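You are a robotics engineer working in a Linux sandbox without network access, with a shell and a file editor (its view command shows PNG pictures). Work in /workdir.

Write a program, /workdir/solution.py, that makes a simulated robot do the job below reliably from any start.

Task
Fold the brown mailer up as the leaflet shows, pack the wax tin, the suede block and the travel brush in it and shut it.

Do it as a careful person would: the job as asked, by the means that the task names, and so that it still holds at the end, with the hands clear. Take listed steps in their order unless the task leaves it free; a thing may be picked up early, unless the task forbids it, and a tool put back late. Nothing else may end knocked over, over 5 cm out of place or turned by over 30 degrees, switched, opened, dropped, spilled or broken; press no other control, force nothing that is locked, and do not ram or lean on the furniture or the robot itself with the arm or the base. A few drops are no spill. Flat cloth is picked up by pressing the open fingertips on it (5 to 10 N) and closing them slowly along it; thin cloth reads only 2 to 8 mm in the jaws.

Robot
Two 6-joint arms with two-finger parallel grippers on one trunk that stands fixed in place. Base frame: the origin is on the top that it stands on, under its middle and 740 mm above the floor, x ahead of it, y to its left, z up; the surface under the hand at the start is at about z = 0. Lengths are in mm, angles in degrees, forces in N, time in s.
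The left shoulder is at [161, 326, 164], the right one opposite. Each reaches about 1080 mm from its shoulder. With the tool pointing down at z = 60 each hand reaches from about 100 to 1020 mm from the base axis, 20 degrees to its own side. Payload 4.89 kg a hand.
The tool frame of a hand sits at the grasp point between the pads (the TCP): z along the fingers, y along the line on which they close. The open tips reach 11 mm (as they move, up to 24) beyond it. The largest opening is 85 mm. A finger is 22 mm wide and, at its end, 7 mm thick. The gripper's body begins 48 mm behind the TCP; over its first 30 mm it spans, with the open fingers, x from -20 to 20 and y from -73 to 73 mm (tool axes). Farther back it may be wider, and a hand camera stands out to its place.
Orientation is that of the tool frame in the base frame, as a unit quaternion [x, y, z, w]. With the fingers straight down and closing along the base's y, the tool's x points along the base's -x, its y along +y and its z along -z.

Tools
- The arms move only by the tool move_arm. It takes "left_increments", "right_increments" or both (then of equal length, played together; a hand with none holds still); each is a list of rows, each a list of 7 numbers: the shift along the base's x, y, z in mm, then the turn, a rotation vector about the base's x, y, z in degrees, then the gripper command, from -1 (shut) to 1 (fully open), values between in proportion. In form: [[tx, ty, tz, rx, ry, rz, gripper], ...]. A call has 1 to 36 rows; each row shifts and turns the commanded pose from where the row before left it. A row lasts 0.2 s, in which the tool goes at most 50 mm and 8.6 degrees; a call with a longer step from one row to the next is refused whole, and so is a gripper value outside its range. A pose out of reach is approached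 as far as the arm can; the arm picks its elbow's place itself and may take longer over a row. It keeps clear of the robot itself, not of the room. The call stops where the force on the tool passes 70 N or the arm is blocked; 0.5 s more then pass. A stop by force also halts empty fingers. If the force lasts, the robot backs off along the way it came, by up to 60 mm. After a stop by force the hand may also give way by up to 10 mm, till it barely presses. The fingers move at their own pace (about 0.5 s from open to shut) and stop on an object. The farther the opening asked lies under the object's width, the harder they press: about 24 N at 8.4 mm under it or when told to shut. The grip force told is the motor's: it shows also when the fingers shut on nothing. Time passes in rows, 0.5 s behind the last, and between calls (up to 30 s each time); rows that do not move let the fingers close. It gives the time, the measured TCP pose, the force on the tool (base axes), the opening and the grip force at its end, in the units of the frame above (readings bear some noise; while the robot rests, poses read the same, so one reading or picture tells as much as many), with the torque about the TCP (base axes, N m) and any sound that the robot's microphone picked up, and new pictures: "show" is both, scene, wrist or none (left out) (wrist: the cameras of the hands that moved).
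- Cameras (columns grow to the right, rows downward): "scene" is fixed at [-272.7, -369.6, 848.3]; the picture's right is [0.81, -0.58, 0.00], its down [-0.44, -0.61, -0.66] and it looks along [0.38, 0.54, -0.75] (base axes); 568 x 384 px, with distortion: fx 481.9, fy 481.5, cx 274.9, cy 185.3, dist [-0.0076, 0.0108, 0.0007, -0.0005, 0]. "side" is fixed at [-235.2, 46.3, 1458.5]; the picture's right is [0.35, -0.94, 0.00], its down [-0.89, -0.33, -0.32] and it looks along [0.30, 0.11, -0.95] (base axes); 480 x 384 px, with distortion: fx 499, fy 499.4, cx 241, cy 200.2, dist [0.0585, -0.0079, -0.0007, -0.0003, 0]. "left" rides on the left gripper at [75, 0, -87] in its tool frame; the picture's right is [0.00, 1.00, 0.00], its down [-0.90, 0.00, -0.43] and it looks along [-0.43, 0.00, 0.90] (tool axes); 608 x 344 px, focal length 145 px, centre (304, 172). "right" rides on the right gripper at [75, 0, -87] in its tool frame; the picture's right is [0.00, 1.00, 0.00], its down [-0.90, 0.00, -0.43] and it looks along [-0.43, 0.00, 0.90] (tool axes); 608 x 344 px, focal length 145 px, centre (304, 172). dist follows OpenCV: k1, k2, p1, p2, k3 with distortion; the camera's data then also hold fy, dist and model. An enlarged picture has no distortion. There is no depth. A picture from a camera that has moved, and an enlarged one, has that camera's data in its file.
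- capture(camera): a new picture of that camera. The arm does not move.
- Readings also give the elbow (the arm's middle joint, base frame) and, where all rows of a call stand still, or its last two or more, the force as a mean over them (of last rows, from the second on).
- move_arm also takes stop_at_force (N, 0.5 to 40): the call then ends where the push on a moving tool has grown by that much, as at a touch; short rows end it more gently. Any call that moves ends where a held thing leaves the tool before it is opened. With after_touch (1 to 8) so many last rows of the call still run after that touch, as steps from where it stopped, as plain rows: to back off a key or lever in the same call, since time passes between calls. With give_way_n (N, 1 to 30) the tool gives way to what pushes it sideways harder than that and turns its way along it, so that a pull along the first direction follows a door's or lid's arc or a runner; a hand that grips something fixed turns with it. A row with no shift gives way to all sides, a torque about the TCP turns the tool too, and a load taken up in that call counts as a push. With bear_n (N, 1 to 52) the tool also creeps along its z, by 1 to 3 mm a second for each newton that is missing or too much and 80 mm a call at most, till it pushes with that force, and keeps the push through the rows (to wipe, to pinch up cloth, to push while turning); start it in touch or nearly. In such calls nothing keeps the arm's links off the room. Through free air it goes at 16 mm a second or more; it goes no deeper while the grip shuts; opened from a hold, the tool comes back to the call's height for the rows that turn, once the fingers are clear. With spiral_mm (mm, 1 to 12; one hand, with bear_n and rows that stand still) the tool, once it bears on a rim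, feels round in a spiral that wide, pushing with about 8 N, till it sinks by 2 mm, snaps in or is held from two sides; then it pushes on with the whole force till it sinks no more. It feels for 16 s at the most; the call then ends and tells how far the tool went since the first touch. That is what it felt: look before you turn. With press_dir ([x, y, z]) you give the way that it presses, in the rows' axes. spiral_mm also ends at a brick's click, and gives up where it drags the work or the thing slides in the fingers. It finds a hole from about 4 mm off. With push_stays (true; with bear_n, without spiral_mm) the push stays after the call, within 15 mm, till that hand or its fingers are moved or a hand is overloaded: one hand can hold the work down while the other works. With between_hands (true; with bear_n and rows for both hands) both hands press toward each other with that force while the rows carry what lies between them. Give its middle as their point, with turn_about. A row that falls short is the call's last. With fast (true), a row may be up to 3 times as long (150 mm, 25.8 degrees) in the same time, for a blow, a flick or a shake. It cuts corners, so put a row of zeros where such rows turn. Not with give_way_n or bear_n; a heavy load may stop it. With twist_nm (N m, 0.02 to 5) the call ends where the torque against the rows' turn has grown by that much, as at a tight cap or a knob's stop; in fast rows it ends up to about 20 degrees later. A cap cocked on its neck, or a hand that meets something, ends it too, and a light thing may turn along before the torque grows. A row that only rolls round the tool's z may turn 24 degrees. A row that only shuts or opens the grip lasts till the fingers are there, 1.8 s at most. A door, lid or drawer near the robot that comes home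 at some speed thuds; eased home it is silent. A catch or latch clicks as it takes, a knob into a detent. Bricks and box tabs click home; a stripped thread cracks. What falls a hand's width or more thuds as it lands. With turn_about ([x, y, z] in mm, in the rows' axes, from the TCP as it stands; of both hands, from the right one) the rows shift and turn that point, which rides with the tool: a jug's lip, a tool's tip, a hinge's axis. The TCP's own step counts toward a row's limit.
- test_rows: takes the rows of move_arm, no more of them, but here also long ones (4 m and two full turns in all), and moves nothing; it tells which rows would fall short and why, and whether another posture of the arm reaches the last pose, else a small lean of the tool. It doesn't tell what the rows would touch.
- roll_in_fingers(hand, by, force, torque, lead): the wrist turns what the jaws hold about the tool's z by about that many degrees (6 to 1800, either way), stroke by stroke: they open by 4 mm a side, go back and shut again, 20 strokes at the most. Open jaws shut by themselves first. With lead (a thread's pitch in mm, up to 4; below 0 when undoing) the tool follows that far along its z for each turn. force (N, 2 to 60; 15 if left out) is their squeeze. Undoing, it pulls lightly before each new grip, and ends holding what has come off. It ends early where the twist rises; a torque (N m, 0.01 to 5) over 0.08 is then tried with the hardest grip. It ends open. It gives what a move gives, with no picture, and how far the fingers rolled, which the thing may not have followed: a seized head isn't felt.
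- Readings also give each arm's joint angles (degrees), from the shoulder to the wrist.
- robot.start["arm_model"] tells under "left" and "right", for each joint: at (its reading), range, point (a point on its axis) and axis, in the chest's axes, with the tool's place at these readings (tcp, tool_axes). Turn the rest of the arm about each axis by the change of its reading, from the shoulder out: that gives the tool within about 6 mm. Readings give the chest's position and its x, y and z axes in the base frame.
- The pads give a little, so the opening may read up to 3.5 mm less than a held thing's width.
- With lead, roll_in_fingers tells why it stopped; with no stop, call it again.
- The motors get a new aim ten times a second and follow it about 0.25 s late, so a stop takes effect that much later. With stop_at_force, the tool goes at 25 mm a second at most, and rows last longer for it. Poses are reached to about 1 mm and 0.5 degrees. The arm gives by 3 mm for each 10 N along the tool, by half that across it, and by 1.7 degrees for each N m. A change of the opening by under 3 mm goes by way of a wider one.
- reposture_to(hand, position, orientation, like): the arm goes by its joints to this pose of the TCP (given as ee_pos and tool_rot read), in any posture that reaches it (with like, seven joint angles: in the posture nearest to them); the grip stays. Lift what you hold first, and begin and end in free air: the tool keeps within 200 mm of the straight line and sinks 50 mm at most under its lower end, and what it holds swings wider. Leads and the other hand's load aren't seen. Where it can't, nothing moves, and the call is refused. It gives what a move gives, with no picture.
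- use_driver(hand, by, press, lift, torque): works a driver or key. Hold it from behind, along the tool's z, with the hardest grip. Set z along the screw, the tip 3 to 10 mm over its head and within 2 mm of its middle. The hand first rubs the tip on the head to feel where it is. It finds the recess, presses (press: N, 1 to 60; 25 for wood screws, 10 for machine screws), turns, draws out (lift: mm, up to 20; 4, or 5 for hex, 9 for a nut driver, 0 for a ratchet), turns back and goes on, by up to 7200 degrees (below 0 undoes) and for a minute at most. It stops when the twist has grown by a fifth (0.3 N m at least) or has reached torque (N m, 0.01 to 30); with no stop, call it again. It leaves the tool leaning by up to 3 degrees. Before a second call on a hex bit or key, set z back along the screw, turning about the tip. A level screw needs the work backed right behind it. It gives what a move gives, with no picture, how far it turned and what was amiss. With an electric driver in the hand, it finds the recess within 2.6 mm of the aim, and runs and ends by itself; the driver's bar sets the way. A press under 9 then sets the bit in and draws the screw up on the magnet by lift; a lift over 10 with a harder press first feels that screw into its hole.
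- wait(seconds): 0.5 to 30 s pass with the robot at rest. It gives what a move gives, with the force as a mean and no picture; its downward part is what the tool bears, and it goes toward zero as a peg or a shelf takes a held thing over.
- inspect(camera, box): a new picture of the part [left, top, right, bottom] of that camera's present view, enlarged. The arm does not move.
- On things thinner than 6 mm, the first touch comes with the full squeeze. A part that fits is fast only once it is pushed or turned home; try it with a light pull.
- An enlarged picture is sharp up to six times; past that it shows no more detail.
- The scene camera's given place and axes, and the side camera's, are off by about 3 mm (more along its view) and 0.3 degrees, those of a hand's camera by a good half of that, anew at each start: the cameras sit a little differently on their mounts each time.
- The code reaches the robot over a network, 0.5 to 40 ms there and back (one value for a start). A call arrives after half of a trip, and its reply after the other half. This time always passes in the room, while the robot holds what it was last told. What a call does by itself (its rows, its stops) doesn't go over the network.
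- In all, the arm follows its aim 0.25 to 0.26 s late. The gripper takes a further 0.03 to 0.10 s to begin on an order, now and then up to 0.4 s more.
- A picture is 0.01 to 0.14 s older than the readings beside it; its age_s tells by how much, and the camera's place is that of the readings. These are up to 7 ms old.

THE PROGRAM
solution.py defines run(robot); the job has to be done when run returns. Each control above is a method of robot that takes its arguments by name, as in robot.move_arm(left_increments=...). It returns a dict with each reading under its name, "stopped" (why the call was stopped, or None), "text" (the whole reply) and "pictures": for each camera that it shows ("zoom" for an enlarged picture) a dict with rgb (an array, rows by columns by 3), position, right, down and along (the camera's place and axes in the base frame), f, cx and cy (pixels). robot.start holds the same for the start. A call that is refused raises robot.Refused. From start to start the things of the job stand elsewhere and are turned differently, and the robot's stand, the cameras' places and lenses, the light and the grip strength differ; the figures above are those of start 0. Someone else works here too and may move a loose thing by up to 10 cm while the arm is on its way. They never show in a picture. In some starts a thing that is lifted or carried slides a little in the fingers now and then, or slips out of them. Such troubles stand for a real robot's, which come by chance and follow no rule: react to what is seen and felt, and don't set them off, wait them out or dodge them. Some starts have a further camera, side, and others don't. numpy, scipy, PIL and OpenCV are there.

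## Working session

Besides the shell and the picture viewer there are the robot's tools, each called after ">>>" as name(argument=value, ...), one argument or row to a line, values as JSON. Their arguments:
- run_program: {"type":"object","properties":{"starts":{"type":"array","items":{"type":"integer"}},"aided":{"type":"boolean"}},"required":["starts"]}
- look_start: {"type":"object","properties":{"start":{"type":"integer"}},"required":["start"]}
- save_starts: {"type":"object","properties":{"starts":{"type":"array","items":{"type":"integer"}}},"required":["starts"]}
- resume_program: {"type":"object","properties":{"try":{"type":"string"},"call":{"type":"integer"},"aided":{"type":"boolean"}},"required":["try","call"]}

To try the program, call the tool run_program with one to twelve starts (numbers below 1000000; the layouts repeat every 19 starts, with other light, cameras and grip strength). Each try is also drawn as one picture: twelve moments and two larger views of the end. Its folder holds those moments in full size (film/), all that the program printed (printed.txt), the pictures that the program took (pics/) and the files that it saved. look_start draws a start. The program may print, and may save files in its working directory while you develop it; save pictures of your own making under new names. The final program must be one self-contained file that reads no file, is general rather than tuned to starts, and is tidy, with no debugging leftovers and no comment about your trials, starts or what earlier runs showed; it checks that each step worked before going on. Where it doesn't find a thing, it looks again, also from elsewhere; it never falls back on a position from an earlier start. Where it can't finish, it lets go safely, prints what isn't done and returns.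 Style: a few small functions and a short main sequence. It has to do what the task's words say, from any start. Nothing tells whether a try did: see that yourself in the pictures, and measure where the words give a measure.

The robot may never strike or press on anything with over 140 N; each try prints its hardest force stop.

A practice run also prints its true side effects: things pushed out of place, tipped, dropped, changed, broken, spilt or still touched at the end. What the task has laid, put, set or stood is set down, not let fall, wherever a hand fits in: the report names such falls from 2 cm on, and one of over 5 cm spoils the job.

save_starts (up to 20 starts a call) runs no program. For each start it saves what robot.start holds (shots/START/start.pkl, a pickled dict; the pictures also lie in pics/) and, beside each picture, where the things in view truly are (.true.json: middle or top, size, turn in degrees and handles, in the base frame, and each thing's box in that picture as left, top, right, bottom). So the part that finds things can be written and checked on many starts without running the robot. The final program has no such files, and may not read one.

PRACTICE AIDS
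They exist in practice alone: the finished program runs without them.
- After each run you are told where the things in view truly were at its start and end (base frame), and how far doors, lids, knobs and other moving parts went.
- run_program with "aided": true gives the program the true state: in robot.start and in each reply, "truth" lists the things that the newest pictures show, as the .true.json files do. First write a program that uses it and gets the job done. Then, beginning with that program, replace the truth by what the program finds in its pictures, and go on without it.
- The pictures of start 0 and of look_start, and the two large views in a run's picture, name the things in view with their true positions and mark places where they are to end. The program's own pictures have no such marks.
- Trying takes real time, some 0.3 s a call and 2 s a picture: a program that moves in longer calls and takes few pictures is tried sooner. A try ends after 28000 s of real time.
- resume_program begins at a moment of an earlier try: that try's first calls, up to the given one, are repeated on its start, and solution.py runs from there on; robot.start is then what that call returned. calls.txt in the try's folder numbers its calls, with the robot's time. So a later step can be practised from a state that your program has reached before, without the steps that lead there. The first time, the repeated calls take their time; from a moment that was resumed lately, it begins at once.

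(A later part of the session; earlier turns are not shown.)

```bash
cd /workdir && cat src/b_room.py src/b_track.py src/e_close.py
```

```text
def balls(*rods):
    """Rows of x, y, z and radius that fill these rods, each given by its ends and radius."""
    return np.vstack([np.linspace([*a, r], [*b, r], 2 + int(np.linalg.norm(np.subtract(a, b)) / 30)) for a, b, r in rods])


def gap(these, those):
    return (np.linalg.norm(these[:, None, :3] - those[None, :, :3], axis=2) - these[:, 3:] - those[:, 3]).min()


MAST = balls(((0, 0, 0), (0, 0, 30), 48), ((-60, 0, 75), (35, 0, 75), 25), ((10, 0, 80), (-110, 0, 850), 20))


def arm_shape(hand, way):
    """Balls for the arm's base and upper arm, its forearm and its hand, and the degrees that its joints have left."""
    mirror = vec(1, hand, 1, 1)
    tip, (camera, jaws, fingers) = way.tip * mirror[:3], way.turn.apply(np.eye(3)) * mirror[:3]
    wrist, shoulder = tip - 266 * fingers, vec(*pan_axis(1), 163)
    ahead, side = vec(*unit(stretch(1, wrist)), 0), vec(*unit(stretch(1, wrist) + 90), 0)
    outer = np.cross(fingers, side) / np.linalg.norm(np.cross(fingers, side))
    knee = wrist - 100 * outer - 127 * side
    span = vec((knee - shoulder) @ ahead, knee[2] - 163)
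    length = np.clip(np.linalg.norm(span), 40, 816)
    lift = unit(bearing(span) + np.degrees(np.arccos((425 ** 2 + length ** 2 - 392 ** 2) / (850 * length))))
    elbow = shoulder + 425 * (lift[0] * ahead + [0, 0, lift[1]])
    near = balls((shoulder - [0, 0, 143], shoulder, 62), (shoulder + 58 * side, shoulder + 158 * side, 60), (shoulder + 138 * side, elbow + 138 * side, 50))
    middle = balls((elbow + 20 * side, elbow + 150 * side, 57), (elbow + 7 * side, knee, 38))
    far = balls((knee - 20 * side, knee + 110 * side, 41), (wrist - 110 * outer, wrist - 10 * outer, 41), (wrist - 22 * fingers, tip - 114 * fingers, 41),
                (tip - 134 * fingers + 40 * camera, tip - 123 * fingers + 81 * camera, 24), (tip - 90 * fingers - 55 * jaws, tip - 90 * fingers + 55 * jaws, 20))
    twist = abs(bearing([-camera @ outer, camera @ np.cross(fingers, outer)]))
    return near * mirror, middle * mirror, far * mirror, min(175 - twist, (length - 118) / 2, (810 - length) / 2)


def room(hand, way, obstacles):
    """About how many millimetres the arm has to spare at a waypoint in the base frame."""
    near, middle, far, joints = arm_shape(hand, way)
    whole = np.vstack([near, middle, far])
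    return min(2 * joints, gap(near, far) - 45, gap(whole, MAST), gap(whole, obstacles),
               (far[:, 2] - far[:, 3]).min() + 10, ROOM_WALL - 10 - (far[:, 0] + far[:, 3]).max())


def roomiest(options, room_of, enough):
    """The first option that has room enough, else the one with the most."""
    tried = []
    for option in options:
        tried.append((room_of(option), option))
        if tried[-1][0] >= enough:
            break
    return max(tried, key=lambda pair: pair[0])[1]


def eased(hand, way):
    """The waypoint in the base frame, its wrist leaning outward a little if the arm would otherwise meet its own shoulder."""
    def spare(way):
        near, _, far, _ = arm_shape(hand, way)
        if (far[:, 0] + far[:, 3]).max() > ROOM_WALL:
            raise Failed("the arm would meet the wall")
        return gap(near, far) - 45

    axis = unit(bearing((way.tip - way.turn.apply([0, 0, 266]))[:2] - pan_axis(hand)) + 90)
    return roomiest((way._replace(turn=spin(*lean * axis) * way.turn) for lean in range(13)), spare, 2)


def polar_path(hand, here, goal, height, wider):
    """Waypoints in the base frame, at one height, round the arm's own base and the way that the wrist can turn."""
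    def polar(way):
        fingers, reach = way.turn.apply([0, 0, 1]), way.tip[:2] - pan_axis(hand)
        lean = vec(fingers[1], -fingers[0], 0) * np.degrees(np.arccos(min(1, -fingers[2]))) / (np.hypot(*fingers[:2]) + 1e-9)
        twist = bearing((spin(*-lean) * way.turn).apply([1, 0, 0])) - stretch(hand, way.tip - 266 * fingers)
        return vec(np.linalg.norm(reach), (hand * bearing(reach) + 120) % 360 - 120, twist % 360, *lean)

    start, end, ways = polar(here), polar(goal), []
    steps = int(np.abs((end - start) / [45, 2600 / max(start[0], end[0]), 7.5, 7.5, 7.5, 7.5]).max()) + 1
    for part in np.linspace(0, 1, steps + 1)[1:]:
        radius, angle, twist, *lean = start + part * (end - start)
        tip = vec(*pan_axis(hand) + (radius + wider * np.sin(np.pi * part)) * unit(hand * angle), height)
        ways.append(Way(tip, spin(*lean) * down(twist + stretch(hand, tip + spin(*lean).apply([0, 0, 266]))), goal.opening))
    return ways


# Balls round the fingertips, for the fingers and what they may hold.
LOAD = np.array([(0, 0, 30, 40), *((*30 * unit(a), 0, 10) for a in range(0, 360, 60))])


def route(arms, hand, goal, height, things=(), skim=None):
    """Waypoints to the goal at that height, or higher or wider where the other arm, the leaflet or those things are in the way.
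    Told a lower height to skim at, they keep as near to it as there is room, and end over the goal."""
    def room_on(ways):
        return min(min(gap(LOAD + (*way.tip, 0), obstacles), room(hand, way, obstacles)) for way in ways)

    here, obstacles = arms.at(hand), np.vstack([*arm_shape(-hand, arms.to_base(arms.at(-hand)))[:3], *arms.standing, *things])
    path = roomiest((polar_path(hand, arms.to_base(here), arms.to_base(goal), height + higher, wider)
                     for higher in (0, 50, 110, 180) for wider in (0, 50, -50, 100, -100, -150)), room_on, 10)
    if skim:
        lows = [roomiest((level_with(way, z) for z in np.arange(skim, way.tip[2], 8)), lambda low: room_on([low]), min(10, room_on([way]) - 2)).tip[2] for way in path]
        path = [level_with(way, z)._replace(pace=35) for way, z in zip(path, maximum_filter1d(lows, 3))]
    return [level_with(here, max(path[0].tip[2], here.tip[2])), *map(arms.from_base, path), *[goal] * (not skim)]


def standing_by(arms, hand):
    return arms.from_base(Way(vec(340, -hand * 250, 280), down(180), 0))


def stand_by(arms, hand):
    goal = standing_by(arms, hand)
    if np.linalg.norm(goal.tip - arms.at(hand).tip) > 20:
        arms.go(hand, *route(arms, hand, goal, 280))


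LEAFLET_SLOPE = 0.3


class Table(Area):
    """A map of the table top: how far it reaches, where it is bare, and what stands on it."""

    def __init__(self, pictures, shape):
        super().__init__((-200, -800), (760, 800), 5)
        seen = np.max([self.seen(p, "table", 0) for p in pictures], axis=0) > 0.5
        seen = (self.clearance(self.clearance(~seen) > 15) <= 15) | self.marked(folded(shape, CORNERS))
        columns, rows = (np.flatnonzero(counts > 0.3 * counts.max()) for counts in (seen.sum(axis=0), seen.sum(axis=1)))
        self.top = np.zeros(seen.shape, bool)
        self.top[rows[0]:rows[-1], columns[0]:columns[-1]] = True
        self.edge = self.xy[0, columns[-1], 0]
        self.bare = self.top & (self.clearance(self.clearance(seen) > 35) > 55)
        covered = self.top & (seen == 0) & (self.xy[..., 0] > 280)
        _, patches, sizes, _ = cv2.connectedComponentsWithStats(np.uint8(covered))
        self.tall = self.clearance(self.clearance(covered & (sizes[patches, 4] > 1000)) > 50) > 50
        rim = self.xy[self.tall & (self.clearance(~self.tall) < 40)][::60]
        self.standing = [(x + LEAFLET_SLOPE * z, y, z, 15) for x, y in rim for z in (20, 75, 130, 185, 240)]


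# Places from which the hands look over the table: ahead, aside, up, and the wrist's lean.
VIEWS = (((270, 150, 300, 25), (360, 330, 310, 35)), ((340, 110, 330, 38), (400, 430, 330, 15)), ((320, 160, 215, 0),))
SWAYING = {"front": 2, "back": 3, "lid": 4, "tuck": 4, **{f"{side} {part}": 4 for side in HANDS.values() for part in ("front ear", "back ear", "wing")}}


class Eyes:
    """Keeps track of the table, the mailer and the items with the cameras on the hands."""

    def __init__(self, arms):
        self.arms, self.items, self.shunned, self.cast = arms, {}, [], {}
        self.mount = {h: mount_error(arms.reading["pictures"][name], *arms.measured(h)) for h, name in HANDS.items()}
        self.shape = self.table = self.recognised = None

    def picture(self, hand):
        picture = self.arms.robot.capture(camera=HANDS[hand])["pictures"][HANDS[hand]]
        if hand not in self.cast:
            self.cast[hand] = colour_cast(picture)
        return tinted({**picture, "position": picture["position"] + self.mount[hand] @ camera_axes(picture)}, self.cast[hand])

    def overview(self, views):
        pictures, arms = [], self.arms
        for x, y, z, lean in views:
            arms.move({h: route(arms, h, arms.from_base(Way(vec(x, -h * y, z), down(180, lean), 0)), 330) for h in HANDS})
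            pictures += [self.picture(h) for h in HANDS]
        return pictures

    def survey(self):
        """Finds the flat blank, maps the table and finds the items."""
        pictures = []
        for views in VIEWS:
            pictures += self.overview(views)
            score, pose = spot_blank(pictures)
            if score > 0.6:
                self.shape = flat(*pose)
                self.follow(pictures=pictures)
                self.table = Table(pictures, self.shape)
                self.arms.standing = self.table.standing
                for name in ITEMS:
                    self.search(name, pictures)
                return
        raise GivenUp("the mailer is not to be seen")

    def pose(self):
        return vec(self.shape["x"], self.shape["y"], wrap(self.shape["yaw"]))

    def off(self, pose):
        """The most that the mailer is off a pose, in millimetres or degrees."""
        return np.abs(wrap(self.pose() - pose)).max()

    def follow(self, angles=(), pictures=None):
        """Measures the mailer afresh, after a step that was to bring creases to these angles; the hands' frame goes with it."""
        pictures, angles = pictures or [self.picture(h) for h in HANDS], dict(angles)
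        doubts = {"x": 6, "y": 6, "yaw": 3, **{k: v for k, v in SWAYING.items() if abs(self.shape[k]) > 5}, **dict.fromkeys(angles, 6)}
        shape = bent_onto(self.shape, self.shape, angles, pictures)
        moved = shifted_onto(shape, pictures)
        if agreement(moved, pictures) > 1.1 * agreement(shape, pictures):
            shape = shifted_onto(bent_onto(moved, self.shape, angles, pictures), pictures)
        shape, errors = fitted(shape, doubts, pictures)
        self.recognised = (np.abs(errors) < 2.5).sum() > max(20, len(errors) / 2)
        if self.recognised:
            self.shape.update({k: shape[k] for k in ("x", "y", "yaw", *angles)})
        self.arms.set_frame(*self.pose())
        return self.shape

    def look_over(self, angles):
        """Measures the mailer from both sides, and from farther off if it does not look as it should. The ears do not show from there."""
        for views in VIEWS[::-1]:
            self.follow({k: angle for k, angle in angles.items() if not k.endswith("ear")}, self.overview(views))
            if self.recognised:
                return self.shape
        raise GivenUp("the mailer no longer has a shape that can be worked on")

    def apart(self, name, area, distance=24):
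        """The cells of an area that lie so far from the other items."""
        return np.all([area.distance(pose) > distance for other, pose in self.items.items() if other != name], axis=0)

    def search(self, name, pictures=None):
        """Looks for an item all over the table, from other places too if need be."""
        allowed = self.table.top & ~self.table.tall & self.apart(name, self.table)
        for views in VIEWS * 2:
            score, pose = spot_item(ITEMS[name], pictures or self.overview(views), self.table, allowed, range(0, 180, 10))
            if score > 0.15:
                self.items[name] = pose
                return
            pictures = None
        raise GivenUp(f"the {name} is not to be seen")

    def close_look(self, name, picture, near):
        """The exact pose of an item that lies near a place, or None. One that has tumbled is known by its outline alone."""
        item, wide = ITEMS[name], Area(near[:2] - 190, near[:2] + 190, 2.5)
        tumbled = item._replace(marks=[Mark("thing", [item.outline], item.size[2], 0.25, 0.9)])
        for looks, reach in ((item, 130), (tumbled, 25)):
            likely = self.apart(name, wide) * (wide.distance(near) < reach) * (1 - wide.distance(near) / 400)
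            pose = spot_item(looks, [picture], wide, likely, range(0, 180, 10), near)[1]
            narrow = Area(pose[:2] - 70, pose[:2] + 70, 1)
            score, pose = spot_item(looks, [picture], narrow, narrow.distance(pose) < 14, pose[2] + np.arange(-12, 13, 1.5), pose)
            if score > 0.4:
                return pose

    def relocate(self, name, picture, near):
        """Notes where an item lies now. Tells whether the picture showed it close by; else it is sought all over the table."""
        pose = self.close_look(name, picture, near)
        if pose is None:
            self.search(name)
        else:
            self.items[name] = pose
        return pose is not None

    def obstacles(self, name=None):
        """Balls for what stands on the table, the mailer's raised panels and the other items."""
        found = [*self.table.standing, *((*p, 3) for p in np.vstack(folded(self.shape, EDGES))[::4] if p[2] > 8)]
        for other, pose in self.items.items():
            length, width, _ = ITEMS[other].size
            if other != name:
                found += [(*(pose[:2] + part * (length - width) * unit(pose[2])), 10, width / 2) for part in (-0.5, 0, 0.5)]
        return np.array(found)


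def grip_side(arms, hand):
    """Takes the double side wall between the jaws, which also squares the box to the hand."""
    turn = down(-90, 0, -15)
    arms.go(hand, Way(vec(hand * 130, -30, 130), down(-90), 36), Way(vec(hand * RIM_X, -30, 100), turn))
    arms.trust_reading(hand)
    arms.go(hand, Way(vec(hand * RIM_X, -14, 40), turn, pace=20), Way(None, opening=0), *pause(0.4))


def fold_wing(arms, eyes, hand):
    """Pushes a lid wing forward from behind, sweeps it over, and pinches it flat on the lid."""
    def way(x, y, z, opening, swivel, pace=14, lean=36, tilt=14):
        turn = spin(x=-tilt) * spin(z=hand * swivel) * down(outward(hand), hand * lean)
        return Way(vec(hand * x, y, z) + turn.apply([0, -hand * opening / 2, 0]), turn, opening, pace)

    slope = min(44, eyes.shape["back"] + eyes.shape["lid"])
    y, z = vec(HINGE_Y, 0) + WALL * unit(eyes.shape["back"]) + 72.5 * unit(slope) + 21.5 * unit(slope - 90)
    arms.go(hand, way(165, 30, 150, 0, 0, 45, 20, 0))
    grip_side(arms, -hand)
    arms.go(hand, way(165, 50, 135, 0, 0, 45, 20, 0), way(165, y + 2, z + 4, 0, 0, 45, 25, 0), way(118, y, z, 0, 0, 30, 36, 5), *pause(0.4))
    arms.go(hand, way(118, 90, 104, 10, 0), way(116, 46, 110, 50, 20), *pause(0.4), way(106, 27, 112, 54, 35), way(88, 19, 113, 54, 35),
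            way(66, 23, 113, 54, 35), way(56, 42, 112, 56, 32), *pause(0.4))
    arms.go(hand, way(54, 54, 110, 30, 15, 6, 42), way(56, 60, 108, 2, 0, 4, 42), *pause(1))
    arms.go(hand, way(56, 42, 112, 60, 20, 8), way(95, 36, 125, 70, 20), way(150, 30, 160, 50, 0, 40, 20, 0))
    arms.move({hand: [lookout(hand)], -hand: [Way(None, opening=30), *pause(0.6), along(arms.at(-hand), -60, opening=30), Way(vec(-160 * hand, -20, 170)), lookout(-hand)]})


def lid_point(rise, tuck, distance):
    """Side view of a point past the tuck's crease, with the lid open by rise."""
    return vec(HINGE_Y + 4, WALL + 1) + LID * unit(180 - rise) + distance * unit(180 - rise + tuck)


def swing_lid(arms, eyes):
    """The left hand pushes the lid over the box; the right one holds the side wall until the wing comes."""
    def way(rise, pace=16):
        return Way(vec(0, *lid_point(rise, 46, 22) + 9 * unit(120 - rise)), down(-90), 0, pace)

    grip_side(arms, 1)
    arms.go(-1, Way(vec(-60, 60, 235), down(-90), 0), Way(vec(0, 150, 215)), way(146, 30), *pause(0.4), *(way(rise) for rise in (130, 115, 100, 88)))
    arms.go(1, Way(None, opening=30), Way(vec(RIM_X, -40, 85)), Way(vec(170, -20, 110)))
    arms.go(-1, *(way(rise) for rise in (75, 60, 45, 30, 14)), *pause(1.4), way(30), way(50), way(65), Way(vec(-60, -60, 215)), lookout(-1))


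def back_up(arms):
    """Stands the right fingers behind the top of the back wall."""
    turn = down(0, 16, 38)
    arms.go(1, Way(vec(arms.at(1).tip[0], 100, 110), turn, 0), Way(vec(0, 100, 75)), Way(vec(0, 75, 48)))
    arms.trust_reading(1)
    arms.go(1, Way(vec(-4, HINGE_Y + 9, 48), turn, pace=5))


def finger_edge(y, z, lean, pace=10, higher=39):
    """The waypoint that brings the back of the shut fingers to y and z, so far above their tips: by default at their step."""
    turn = down(-90, 0, lean)
    return Way(vec(0, y, z) + turn.apply([FINGER, 0, higher]), turn, 0, pace)


def crease_tuck(arms, eyes):
    """Catches the tuck flap's edge in the step above the fingertips, and bends it well past square."""
    if arms.at(1).tip[2] > 60:
        back_up(arms)
        eyes.follow()
    arms.go(-1, finger_edge(-100, 225, 5, 45), finger_edge(-100, 168, 5, 30), *pause(0.4), finger_edge(-56, 168, 5), finger_edge(-53, 150, 5),
            *pause(0.4), finger_edge(-46, 118, 5), finger_edge(-31, 106, 0), *pause(3.4))
    arms.go(-1, finger_edge(-60, 112, 0), finger_edge(-95, 125, 0, 16), finger_edge(-95, 245, 0, 45), lookout(-1))


def tuck_in(arms):
    """Drags the tuck flap back by its face and down behind the front wall, through the thumb notch."""
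    face = lambda rise, tuck, lean, pace=10: finger_edge(*lid_point(rise, tuck, 33), lean, pace, 0)
    arms.go(-1, finger_edge(-95, 215, 0, 45), face(80, 58, -8, 30))
    arms.trust_reading(-1)
    arms.go(-1, face(60, 64, -8), face(50, 72, -8), face(46, 84, -8), *pause(0.4), face(46, 100, -8), face(44, 114, -2), *pause(0.4),
            face(34, 114, 4), face(25, 108, 8), finger_edge(-33, 103, 12, 6), finger_edge(-35, 102, 18, 3))


def shut_lid(arms, eyes):
    """The left hand leads the tuck flap in; the right one takes the lid over from it and presses it home."""
    top = lambda y, z, pace: Way(vec(25, y, z), down(0, 16, 38), 0, pace)
    if arms.at(1).tip[2] > 60:
        back_up(arms)
    tuck_in(arms)
    arms.go(1, Way(arms.at(1).tip + [0, 5, 0], pace=2), top(64, 85, 15), top(12, 104, 20), top(10, 90, 6), top(10, 84, 3))
    arms.go(-1, finger_edge(-50, 106, 18, 6), finger_edge(-85, 125, 0, 20))
    arms.go(1, top(4, 76, 4), top(-10, 68, 4), *pause(8))
    resisted = arms.force(1)[2] > 12
    arms.go(1, top(-10, 76, 2), top(20, 110, 30))
    arms.move({h: [above(arms.at(h), 50), lookout(h)] for h in HANDS})
    if resisted:
        raise GivenUp("something in the box keeps the lid from going down")


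def square_up(arms, eyes):
    """Nudges the front wall upright against the shut lid."""
    front = lambda y, z, pace: Way(vec(-12, y, z), down(-90), 0, pace)
    back_up(arms)
    arms.go(-1, front(-85, 85, 45), front(-85, 44, 25), front(-60, 44, 5), *pause(4), front(-80, 44, 10), front(-80, 150, 45))
    arms.go(1, Way(vec(0, 80, 60), pace=10), Way(vec(60, 100, 150)))
    arms.move({h: [lookout(h)] for h in HANDS})
```

```bash
cd /workdir && cat src/d_pack.py src/b_spot.py; cat exp/dbg.py exp/front.py
```

```text
Grasp = namedtuple("Grasp", "hand way width lean")
SKIM = 16


def grasp_way(item, pose, width, lean):
    """The hand as it holds an item on the table, its jaws closing along the pose's yaw. Leaning, it grips as deep as it can."""
    height = 1.5 + FINGER * abs(unit(lean)[1]) if lean else item.size[2] - 12
    return opened(Way(vec(*pose[:2], height), spin(z=pose[2]) * down(-90, 0, lean), width - 10), 0)


def grasps(item, pose, lean, crosswise):
    hand, round_one = (1 if pose[1] < 0 else -1), item.size[0] == item.size[1]
    return [Grasp(hand, grasp_way(item, pose + (0, 0, twist), item.size[across], lean), item.size[across], lean)
            for across in crosswise for twist in range(90 * across, 360, 30 if round_one else 180)]


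def opened(way, opening):
    """The same pose of the hand with its jaws opened, which draws the fingertips back."""
    return along(way, tip_reach(opening) - tip_reach(way.opening), opening=opening)


def held_pose(item, grasp, way):
    """Where an item lies when the hand that holds it stands at that waypoint."""
    return vec(*way.tip[:2], bearing(way.turn.apply([0, 1, 0])) + 90 * (grasp.width != item.size[0]))


def grasp_room(grasp, obstacles):
    jaws, fingers = grasp.way.turn.apply([[0, grasp.width / 2 + 16, 0], [0, 0, 40]])
    tips = balls(*((grasp.way.tip + side * jaws, grasp.way.tip + side * jaws - fingers, 8) for side in (-1, 1)))
    return min(gap(tips, obstacles) + 15, gap(tips, arm_shape(grasp.hand, grasp.way)[0]) - 36,
               *(room(grasp.hand, above(grasp.way, z), obstacles) for z in (0, 70)))


def holds(arms, grasp):
    return 11 < arms.read(grasp.hand, "opening") < grasp.width + 3.5


def pick(arms, eyes, name, grasp):
    """Looks at an item twice from just above, and lifts it if it lies still and the grasp suits it. Tells whether it is in the jaws."""
    hand, expected, obstacles = grasp.hand, eyes.items[name], eyes.obstacles(name)
    stand_by(arms, -hand)
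    arms.go(hand, *route(arms, hand, arms.from_base(above(opened(grasp.way, 85), 50)), 190))
    if not eyes.relocate(name, eyes.picture(hand), expected):
        return False
    shift, turn = eyes.items[name][:2] - expected[:2], wrap(eyes.items[name][2] - expected[2], 180)
    way = grasp.way._replace(tip=grasp.way.tip + (*shift, 0), turn=spin(z=turn) * grasp.way.turn)
    if np.linalg.norm(shift) > 18 or abs(turn) > 18 or grasp_room(grasp._replace(way=way), obstacles) < min(8, grasp_room(grasp, obstacles) - 4):
        return False
    way, wide = arms.from_base(way), grasp.width + (8 if in_box(eyes, name) else 26)
    arms.go(hand, above(opened(way, wide), 28))
    again = eyes.close_look(name, eyes.picture(hand), eyes.items[name])
    if again is not None and np.linalg.norm((again - eyes.items[name])[:2]) > 10:
        eyes.items[name] = again
        return False
    arms.trust_reading(hand)
    arms.go(hand, opened(way, wide)._replace(pace=10), *pause(0.4), Way(None, opening=0), *pause(0.6), above(way, SKIM, pace=8))
    return holds(arms, grasp)


def lower(arms, hand, goal):
    """Lowers a held item until it touches. If it lands high up, on a wall, it is tried nearer to the mailer's middle."""
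    hover = arms.at(hand).tip[2]
    for nudge in (0, 8, 16):
        way = goal._replace(tip=goal.tip - vec(*nudge * unit(bearing(goal.tip)), 0))
        arms.trust_reading(hand)
        arms.go(hand, level_with(way, hover - 2))
        arms.go(hand, above(way, -7, pace=4.5), stop_at_force=4)
        if arms.at(hand).tip[2] < way.tip[2] + 28 or arms.read(hand, "opening") < 11:
            return way
        arms.go(hand, level_with(way, hover))
    raise Failed("something is in the way")


def set_down(arms, eyes, name, grasp, goal):
    """Carries the held item low over a place, sets it down there and sees where it lies."""
    hand, item = grasp.hand, ITEMS[name]
    arms.go(hand, *route(arms, hand, goal, 90, eyes.obstacles(name), goal.tip[2] + SKIM))
    goal = lower(arms, hand, goal) if holds(arms, grasp) else goal
    if not holds(arms, grasp):
        return eyes.search(name)
    free, place = arms.read(hand, "opening") + 8.5, arms.to_base(goal)
    arms.go(hand, Way(None, opening=free), *pause(0.4), above(opened(goal, free), 75, pace=25))
    pictures = [eyes.picture(h) for h in (hand, -hand)]
    eyes.follow(pictures=pictures)
    seen = eyes.close_look(name, pictures[0], place.tip)
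    eyes.items[name] = held_pose(item, grasp, place) if seen is None else seen


def transfer(arms, eyes, name, grasp, place):
    """Tries once to bring an item to a place. If the arm gets stuck, later plans shun that grasp."""
    try:
        if pick(arms, eyes, name, grasp):
            set_down(arms, eyes, name, grasp, arms.from_base(place))
    except Failed:
        eyes.shunned.append(grasp.way.turn)
        let_go(arms)
        with suppress(Failed):
            stand_by(arms, grasp.hand)


def handle(arms, eyes, name, plan):
    """Moves an item for as long as plan(eyes, name) gives a grasp and a place for it."""
    for _ in range(10):
        move = plan(eyes, name)
        if move is None:
            eyes.shunned.clear()
            return
        transfer(arms, eyes, name, *move)
    raise GivenUp(f"the {name} could not be moved")


def best_grasp(eyes, name, pose, lean, crosswise):
    """The room at the roomiest grasp with that lean, and that grasp."""
    def room_of(grasp):
        return min(grasp_room(grasp, obstacles), 45) - 100 * any((grasp.way.turn * turn.inv()).magnitude() < 0.6 for turn in eyes.shunned)

    obstacles = eyes.obstacles(name)
    return max(((room_of(grasp), grasp) for grasp in grasps(ITEMS[name], pose, lean, crosswise)), key=lambda pair: pair[0])


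def free_spots(eyes, name, hand, taken):
    """Places for an item on that hand's side and outside the taken part of the table, the handiest first."""
    table = eyes.table
    free = (table.clearance(taken) > ITEMS[name].size[0] / 2 + 8) & (table.clearance(~table.bare) > 42) & eyes.apart(name, table, 100)
    spots = [xy for xy in table.xy[::4, ::4][free[::4, ::4]] if 100 < xy[0] < 480 and hand * xy[1] < 0]
    return sorted(spots, key=lambda xy: np.linalg.norm(xy - (300, -230 * hand)) + 2 * max(0, 305 - np.linalg.norm(xy - pan_axis(hand))))[:40]


def setting_aside(eyes, name, taken):
    """A grasp of an item and a free place for it; if possible one from which it can go straight into the box."""
    def room_of(move):
        grasp, way = move
        space = grasp_room(grasp._replace(way=way), obstacles)
        return space if space < 12 else min(space, max(12, best_grasp(eyes, name, held_pose(item, grasp, way), item.lean, [item.across])[0]))

    item, obstacles = ITEMS[name], eyes.obstacles(name)
    # An item that is taken a little askew turns into line as the jaws close.
    picks = [best_grasp(eyes, name, eyes.items[name] + (0, 0, askew), lean, {item.across, True})
             for askew in (0, -15, 15) for lean in (0, -20, 20, -32, 32, -42, 42, -50, 50)]
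    picks = [grasp for space, grasp in picks if space >= min(20, max(pair[0] for pair in picks))]
    moves = [(grasp, grasp_way(item, (*xy, twist), grasp.width, grasp.lean))
             for xy in free_spots(eyes, name, picks[0].hand, taken) for grasp in picks[:3] for twist in range(0, 360, 45)]
    if not moves:
        raise GivenUp(f"there is no free place for the {name}")
    return roomiest(moves, room_of, 20)


def footprint(table, shapes, margin):
    """The part of the table that the mailer covers in these shapes, with room for the hands round it."""
    hulls = [cv2.convexHull(np.float32(np.vstack(folded(shape, CORNERS))[:, :2]))[:, 0] for shape in shapes]
    return table.clearance(table.marked(hulls)) <= margin


def clear_away(arms, eyes, taken):
    """Sets aside the items that lie on a part of the table."""
    def plan(eyes, name):
        if (taken & (eyes.table.distance(eyes.items[name]) < ITEMS[name].size[0] / 2 - 5)).any():
            return setting_aside(eyes, name, taken)

    for name in ITEMS:
        handle(arms, eyes, name, plan)


def in_box(eyes, name):
    return (np.abs(spin(z=-eyes.pose()[2]).apply(eyes.items[name] - eyes.pose())[:2]) < (86, 52)).all()


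def clear_of_flaps(eyes, name):
    """Whether an item in the box leaves room along the walls for the tuck flap and the wings."""
    x, y = placed(placed(ITEMS[name].outline, *eyes.items[name]) - eyes.pose()[:2], 0, 0, -eyes.pose()[2]).T
    return y.min() > -43 and np.abs(x).max() < 75


def place_in_box(eyes, item):
    xy = placed(np.array([item.place]), *eyes.pose())[0]
    return above(grasp_way(item, (*xy, eyes.pose()[2]), item.size[item.across], item.lean), CARD)


def packing(eyes, name):
    """The next move toward the box: straight in, or first to a place where the hand can take the item upright."""
    if in_box(eyes, name):
        return None
    item = ITEMS[name]
    space, grasp = best_grasp(eyes, name, eyes.items[name], item.lean, [item.across])
    return (grasp, place_in_box(eyes, item)) if space >= 10 else setting_aside(eyes, name, footprint(eyes.table, [eyes.shape], 30))


def repacking(eyes, name):
    """The move that takes an item up inside the box and puts it right."""
    item, place = ITEMS[name], place_in_box(eyes, ITEMS[name])
    grasp = min(grasps(item, eyes.items[name], item.lean, [item.across]), key=lambda g: (g.way.turn * place.turn.inv()).magnitude())
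    return grasp._replace(way=above(grasp.way, CARD)), place


def pack(arms, eyes):
    rise(arms, 130, *HANDS)
    for name in ITEMS:
        handle(arms, eyes, name, packing)
        for _ in range(2):
            if not clear_of_flaps(eyes, name):
                transfer(arms, eyes, name, *repacking(eyes, name))
                handle(arms, eyes, name, packing)
    look_out(arms)
    eyes.follow({k: eyes.shape[k] for k in ("back", "lid")})


def oblong(length, width, middle=0.0):
    return np.array(both_halves((length / 2, -width / 2), (length / 2, width / 2))) + (middle, 0)


def disc(radius):
    return np.array([radius * unit(a) for a in range(0, 360, 15)])


# A mark on an item: its colour map, its outlines on the top, how far it runs down the sides,
# the contrast that other things reach too, and by how much the mark usually exceeds that.
Mark = namedtuple("Mark", "colour outlines depth stray usual")
# An item, with its place in the box, whether it lies across the box there, and the lean of the hand that packs it.
Item = namedtuple("Item", "size outline marks place across lean")
BLOCK_ENDS = [oblong(13, 27, x) for x in (-22.5, 22.5)]
ITEMS = {
    "wax tin": Item((52, 52, 17), disc(26), [Mark("red", [disc(26)], 8, 0, 0.25), Mark("light", [disc(20)], 0, 0, 0.6)], (19, -13), False, 0),
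    "suede block": Item((58, 27, 16), oblong(58, 27), [Mark("blue", [oblong(32, 27)], 16, 0, 0.4), Mark("light", BLOCK_ENDS, 0, 0, 0.3)], (16, 30.5), False, -10),
    "travel brush": Item((80, 28, 22), oblong(80, 28), [Mark("orange", [oblong(80, 28)], 14, 0.18, 0.45)], (-32, 3.5), True, 0),
}


class Area:
    """A rectangle of the table, cut into square cells."""

    def __init__(self, low, high, cell):
        self.cell = cell
        self.xy = np.dstack(np.meshgrid(np.arange(low[0], high[0], cell), np.arange(low[1], high[1], cell)))

    def seen(self, picture, colour, z):
        """One of a picture's colour maps as it would look from straight above, for things at that height."""
        return sample(picture[colour], pixels(picture, in_view(picture, np.insert(self.xy, 2, z, axis=2))))

    def distance(self, point):
        return np.linalg.norm(self.xy - point[:2], axis=2)

    def clearance(self, mask):
        """Each cell's distance to the nearest marked one."""
        return np.minimum(cv2.distanceTransform(np.uint8(mask == 0), cv2.DIST_L2, 5), 1000) * self.cell

    def marked(self, outlines):
        mask = np.zeros(self.xy.shape[:2], np.uint8)
        for outline in outlines:
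            cv2.fillPoly(mask, [np.int32(8 * (outline[:, :2] - self.xy[0, 0]) / self.cell)], 1, shift=3)
        return mask


def placed(outline, x, y, yaw):
    return outline[:, :2] @ [unit(yaw), unit(yaw + 90)] + (x, y)


def stencil(outlines, cell, beside=(), spared=()):
    """A filter for the contrast of outlines with their surroundings. What is beside them counts as part, unless it is spared."""
    half = cell * np.ceil((np.abs(np.vstack([*outlines, *beside, *spared])).max() + 12) / cell)
    square = Area((-half, -half), (half + cell / 2,) * 2, cell)
    inside = square.marked(outlines) | square.marked(beside) & ~square.marked(spared)
    around = (square.clearance(inside) <= 5 + cell) & (inside == 0)
    return np.float32(inside / inside.sum() - around / around.sum())


def best_match(area, yaws, score):
    """The highest of score(yaw) over the area, and its x, y and yaw."""
    peaks = [(cv2.minMaxLoc(score(yaw)), yaw) for yaw in yaws]
    (_, value, _, (column, row)), yaw = max(peaks, key=lambda peak: peak[0][1])
    return value, vec(*area.xy[row, column], yaw)


def spot_blank(pictures):
    area, outlines = Area((-250, -600), (650, 600), 5), folded(flat(0, 0, 0), CORNERS)
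    card = sum(area.seen(p, "card", CARD) for p in pictures) / len(pictures)
    return best_match(area, range(0, 360, 4), lambda yaw: cv2.filter2D(card, -1, stencil([placed(o, 0, 0, yaw) for o in outlines], area.cell)))


def spot_item(item, pictures, area, allowed, yaws, near=None):
    """How clearly the pictures show that item in an area, and where. Told a place near it, it also reckons with its sides."""
    top, eye = item.size[2], pictures[0]["position"]

    def contrast(seen, yaw, outlines, depth):
        outlines = [placed(o, 0, 0, yaw) for o in outlines]
        sides = [] if near is None else [o + (eye[:2] - near[:2] - o) * d / (eye[2] - top + d) for o in outlines for d in np.linspace(0, depth, 6)]
        return cv2.filter2D(seen, -1, stencil(outlines, area.cell, sides, [placed(item.outline, 0, 0, yaw)]))

    def score(yaw):
        marks = [(contrast(seen, yaw, outlines, depth) - stray) / usual for seen, (_, outlines, depth, stray, usual) in zip(maps, item.marks)]
        return np.maximum(marks, 0).prod(axis=0) ** (1 / len(marks)) * allowed

    maps = [sum(area.seen(p, mark.colour, top) for p in pictures) / len(pictures) for mark in item.marks]
    return best_match(area, [0] if item.size[0] == item.size[1] else yaws, score)


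# ---- practice logging only ----
import pickle, sys, time as _time, traceback
np.set_printoptions(precision=1, suppress=True, linewidth=200)
NM={'front wall':'front','back wall':'back','lid':'lid','tuck flap':'tuck'}
for _s in('left','right'): NM.update({f'{_s} front ear':f'{_s} front ear',f'{_s} back ear':f'{_s} back ear',f'{_s} lid wing':f'{_s} wing',f'{_s} outer wall':f'{_s} wall',f'{_s} wall top':f'{_s} rim',f'{_s} inner wall':f'{_s} inner'})
def short(k): return k if ' ' not in k else k[0].upper()+''.join(w[0] for w in k.split()[1:])+('g' if 'wing' in k else '')
class D: T={}; n=0; t=0.; rec=[]; calls=0; fresh={}; arms=None; eyes=None
def log(*a):
    with open('log.txt','a') as f: print(f'{D.t:.0f}',*a,file=f)
def keep(**k):
    with open('rec.pk','ab') as f: pickle.dump(k,f)
def things(r):
    t=r.get('truth') or []
    if isinstance(t,dict): t=t.get('things',t)
    return {x['name']:x for x in t}
def caller(skip=('move','go','<dictcomp>','<listcomp>','<genexpr>','<lambda>','move_arm','rise','picture','capture')):
    f=sys._getframe(2); out=[]
    while f and len(out)<2:
        if f.f_code.co_name not in skip and not f.f_code.co_name.startswith('_'): out.append(f'{f.f_code.co_name}:{f.f_lineno}' if not out else f.f_code.co_name)
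        f=f.f_back
    return '<'.join(out)
def true_shape(T,last):
    s=dict(last); P={NM[n[13:]]:t for n,t in T.items() if 'now' in t and n[13:] in NM}
    for n,t in P.items(): s[n]=t['now']
    ys=[];cs=[]
    for n,t in P.items():
        if n in('front','back','lid','tuck') or n.endswith(('wall','rim','inner')): ys.append((bearing(t['axis'])-bearing(PANELS[n][2])-s['yaw']+180)%360-180+s['yaw'])
    if ys: s['yaw']=np.mean(ys)
    for n,t in P.items():
        if PANELS[n][0]=='floor': cs.append(np.array(t['pivot'][:2])-spin(z=s['yaw']).apply([*PANELS[n][1],0])[:2])
    if 'brown mailer' in T: cs.append(T['brown mailer']['centre'][:2])
    if cs: s['x'],s['y']=np.mean(cs,0)
    return s,P,bool(cs)
class Proxy:
    def __init__(s,r): s.r=r; s.start=r.start; s.Refused=r.Refused
    def capture(s,camera):
        r=s.r.capture(camera=camera); D.n+=1; D.calls+=1; D.t=r.get('time',D.t); p=r['pictures'][camera]; p['n']=D.n=D.calls; p['cam']=camera; p['truth']=things(r); return r
    def move_arm(s,**kw):
        r=s.r.move_arm(**kw); D.t=r['time']; D.calls+=1; A=D.arms; o=f'  c{D.calls} {caller()}'
        for h,nm in HANDS.items():
            F=A.axes.inv().apply(r[nm+'_ft_force']); op=r[nm+'_opening']; mv=nm+'_increments' in kw
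            if mv:
                tip=A.local((np.array(r[nm+'_ee_pos']),Rotation.from_quat(r[nm+'_tool_rot'])),np.clip(op,0,85)).tip; e=tip-A.at(h).tip
                o+=f' {nm[0].upper()}{tip.round().astype(int)}'+(f' e{e}' if np.linalg.norm(e)>3 else '')
            if np.linalg.norm(F)>2.5: o+=f' {nm[0]}F{F.round().astype(int)}'
            if mv and 1<op<84: o+=f' o{op:.1f}'
        if r['stopped']: o+=' STOP '+str(r['stopped'])[:170]
        for line in r['text'].split('\n'):
            if not line.startswith(('left_','right_','chest','time','left joints','right joints','stopped','stops so far','head pan','hardest press')) and line.strip(): o+=' ~'+line[:170]
        log(re.sub(r'\[ +','[',re.sub(r'(?<=\S)  +',' ',o))); return r
def _patch():
    ai,ei,fo,cl,se,fi,fa,si=Arms.__init__,Eyes.__init__,Eyes.follow,Eyes.close_look,Eyes.search,fitted,Failed.__init__,spot_item
    pic=Eyes.picture
    def _ai(s,r): D.arms=s; ai(s,r)
    def _ei(s,a): D.eyes=s; ei(s,a); log('mount',s.mount)
    def _pic(s,h): p=pic(s,h); D.rec=(D.rec+[p])[-8:]; return p
    def slim(ps): return [{k:v for k,v in p.items() if k in('n','cam','truth','position','right','down','along','f','cx','cy')} for p in ps]
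    def merged(ps):
        T={}
        for p in ps: T.update(p.get('truth',{}))
        return T
    def _fi(g,d,ps): r=fi(g,d,ps); D.fit.append(f'{(np.abs(r[1])<2.5).sum()}/{len(r[1])}'); return r
    def _fo(s,angles=(),pictures=None):
        before=dict(s.shape); D.fit=[]; t=_time.process_time(); r=fo(s,angles,pictures); t=_time.process_time()-t; ps=pictures or D.rec[-2:]; T=merged(ps); ts,P,has=true_shape(T,r)
        o=f"SEE {caller()} p{ps[0]['n']} [{r['x']:.0f} {r['y']:.0f} {r['yaw']:.0f}] {'>'.join(D.fit)} {t:.1f}s"
        if has: o+=f" err{vec(*spin(z=-r['yaw']).apply([r['x']-ts['x'],r['y']-ts['y'],0])[:2],r['yaw']-ts['yaw'])}"
        for k in CREASES:
            if k in dict(angles) or (k in P and max(abs(r[k]-ts[k]),abs(s.shape[k]-ts[k]))>8): o+=f" {short(k)}={r[k]:.0f}"+(f"({ts[k]:.0f})" if k in P else '')
        log(o); keep(kind='follow',who=caller(),before=before,angles=dict(angles),pics=slim(ps),seen=dict(r),t=D.t); return r
    def _si(*a,**k): r=si(*a,**k); D.sc.append(r[0]); return r
    def off(name,pose,T):
        if name not in T or pose is None: return ''
        t=T[name]; c=t.get('centre') or t.get('top'); return f" err{vec(*(pose[:2]-c[:2]),0 if name=='wax tin' else wrap(pose[2]-t['yaw'],180))} z{c[2]:.0f}"+(f" tilt{t['tilt']}" if t.get('tilt',0)>3 else '')
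    def _cl(s,name,p,near,reach=130,base=0.):
        D.sc=[]; r=cl(s,name,p,near); log(f"LOOK {caller()} p{p['n']} {name} {r} sc{np.round(D.sc,2).tolist()}{off(name,r,p['truth'])}")
        keep(kind='close',name=name,pics=slim([p]),near=near,reach=reach,base=base,got=r,items=dict(s.items),t=D.t); return r
    def _se(s,name,pictures=None):
        D.sc=[]
        try: se(s,name,pictures)
        finally: log(f"SEARCH {caller()} p{D.n} {name} {s.items.get(name)} sc{np.round(D.sc,2).tolist()}{off(name,s.items.get(name),merged(pictures or D.rec[-4:]))}")
    def _fa(s,*a): fa(s,*a); log('FAILED',caller(),*a)
    D.sc=[]; D.fit=[]
    Arms.__init__,Eyes.__init__,Eyes.follow,Eyes.close_look,Eyes.search,Eyes.picture,Failed.__init__=_ai,_ei,_fo,_cl,_se,_pic,_fa
    globals().update(fitted=_fi,spot_item=_si)
_patch()
_run=run
def run(robot):
    try: _run(Proxy(robot))
    except Exception: log('CRASH',traceback.format_exc()); print('CRASH',traceback.format_exc()[-300:])
    log('END cpu',round(_time.process_time()))

import os
START=int(os.getcwd().split('start')[-1])
def peek(tag,arms):
    T={}
    for c in('left','right'): T.update(things(arms.robot.r.capture(camera=c)))
    P={NM[n[13:]]:t['now'] for n,t in T.items() if 'now' in t and n[13:] in NM}
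    log('PEEK',tag,[P.get(k) for k in('front','back','right wall','right rim','left wall','left rim')],arms.force(1).round(),arms.force(-1).round())
OUT={321:(-82,30),340:(-90,22),359:None}[START]
_roll=roll_side
def roll_side(arms,hand,hold):
    if OUT: r=_roll(arms,hand,hold)
    else: r=_roll(arms,hand,hold_front_wall); let_go(arms)
    peek(('rolled',r),arms); return r
def fold_tray(arms,eyes):
    fold(arms, eyes, fold_back_wall, to={"back": 81, "lid": -38}, within=14, also={"tuck": 40, **both("back ear", -12)}, tries=4)
    fold(arms, eyes, fold_front_wall, to={"front": 88}, within=14, also=both("front ear", -15))
    for hand in (1, -1):
        fold(arms, eyes, fold_ears, hand, to={f"{HANDS[hand]} {wall} ear": 90 for wall in ("front", "back")}, within=20)
    front = lambda y, z, pace=45: Way(vec(40, y, z), down(-90), 0, pace)
    hold_floor(arms, -1)
    if OUT:
        arms.go(1, front(-20, 85), front(-30,42,20), front(*OUT,8), *pause(2)); peek('out',arms)
        arms.go(1, front(-30,42,20), front(-20,90)); peek('left',arms)
    right_walls(arms,eyes); eyes.follow({"back": 82, "front": 85}); eyes.shape.update(back=82,front=89,lid=-36); peek('righted',arms)
    for hand in (1, -1):
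        fold(arms, eyes, fold_side, hand, to=side_angles(hand), within=14)
    raise GivenUp('exp')
```

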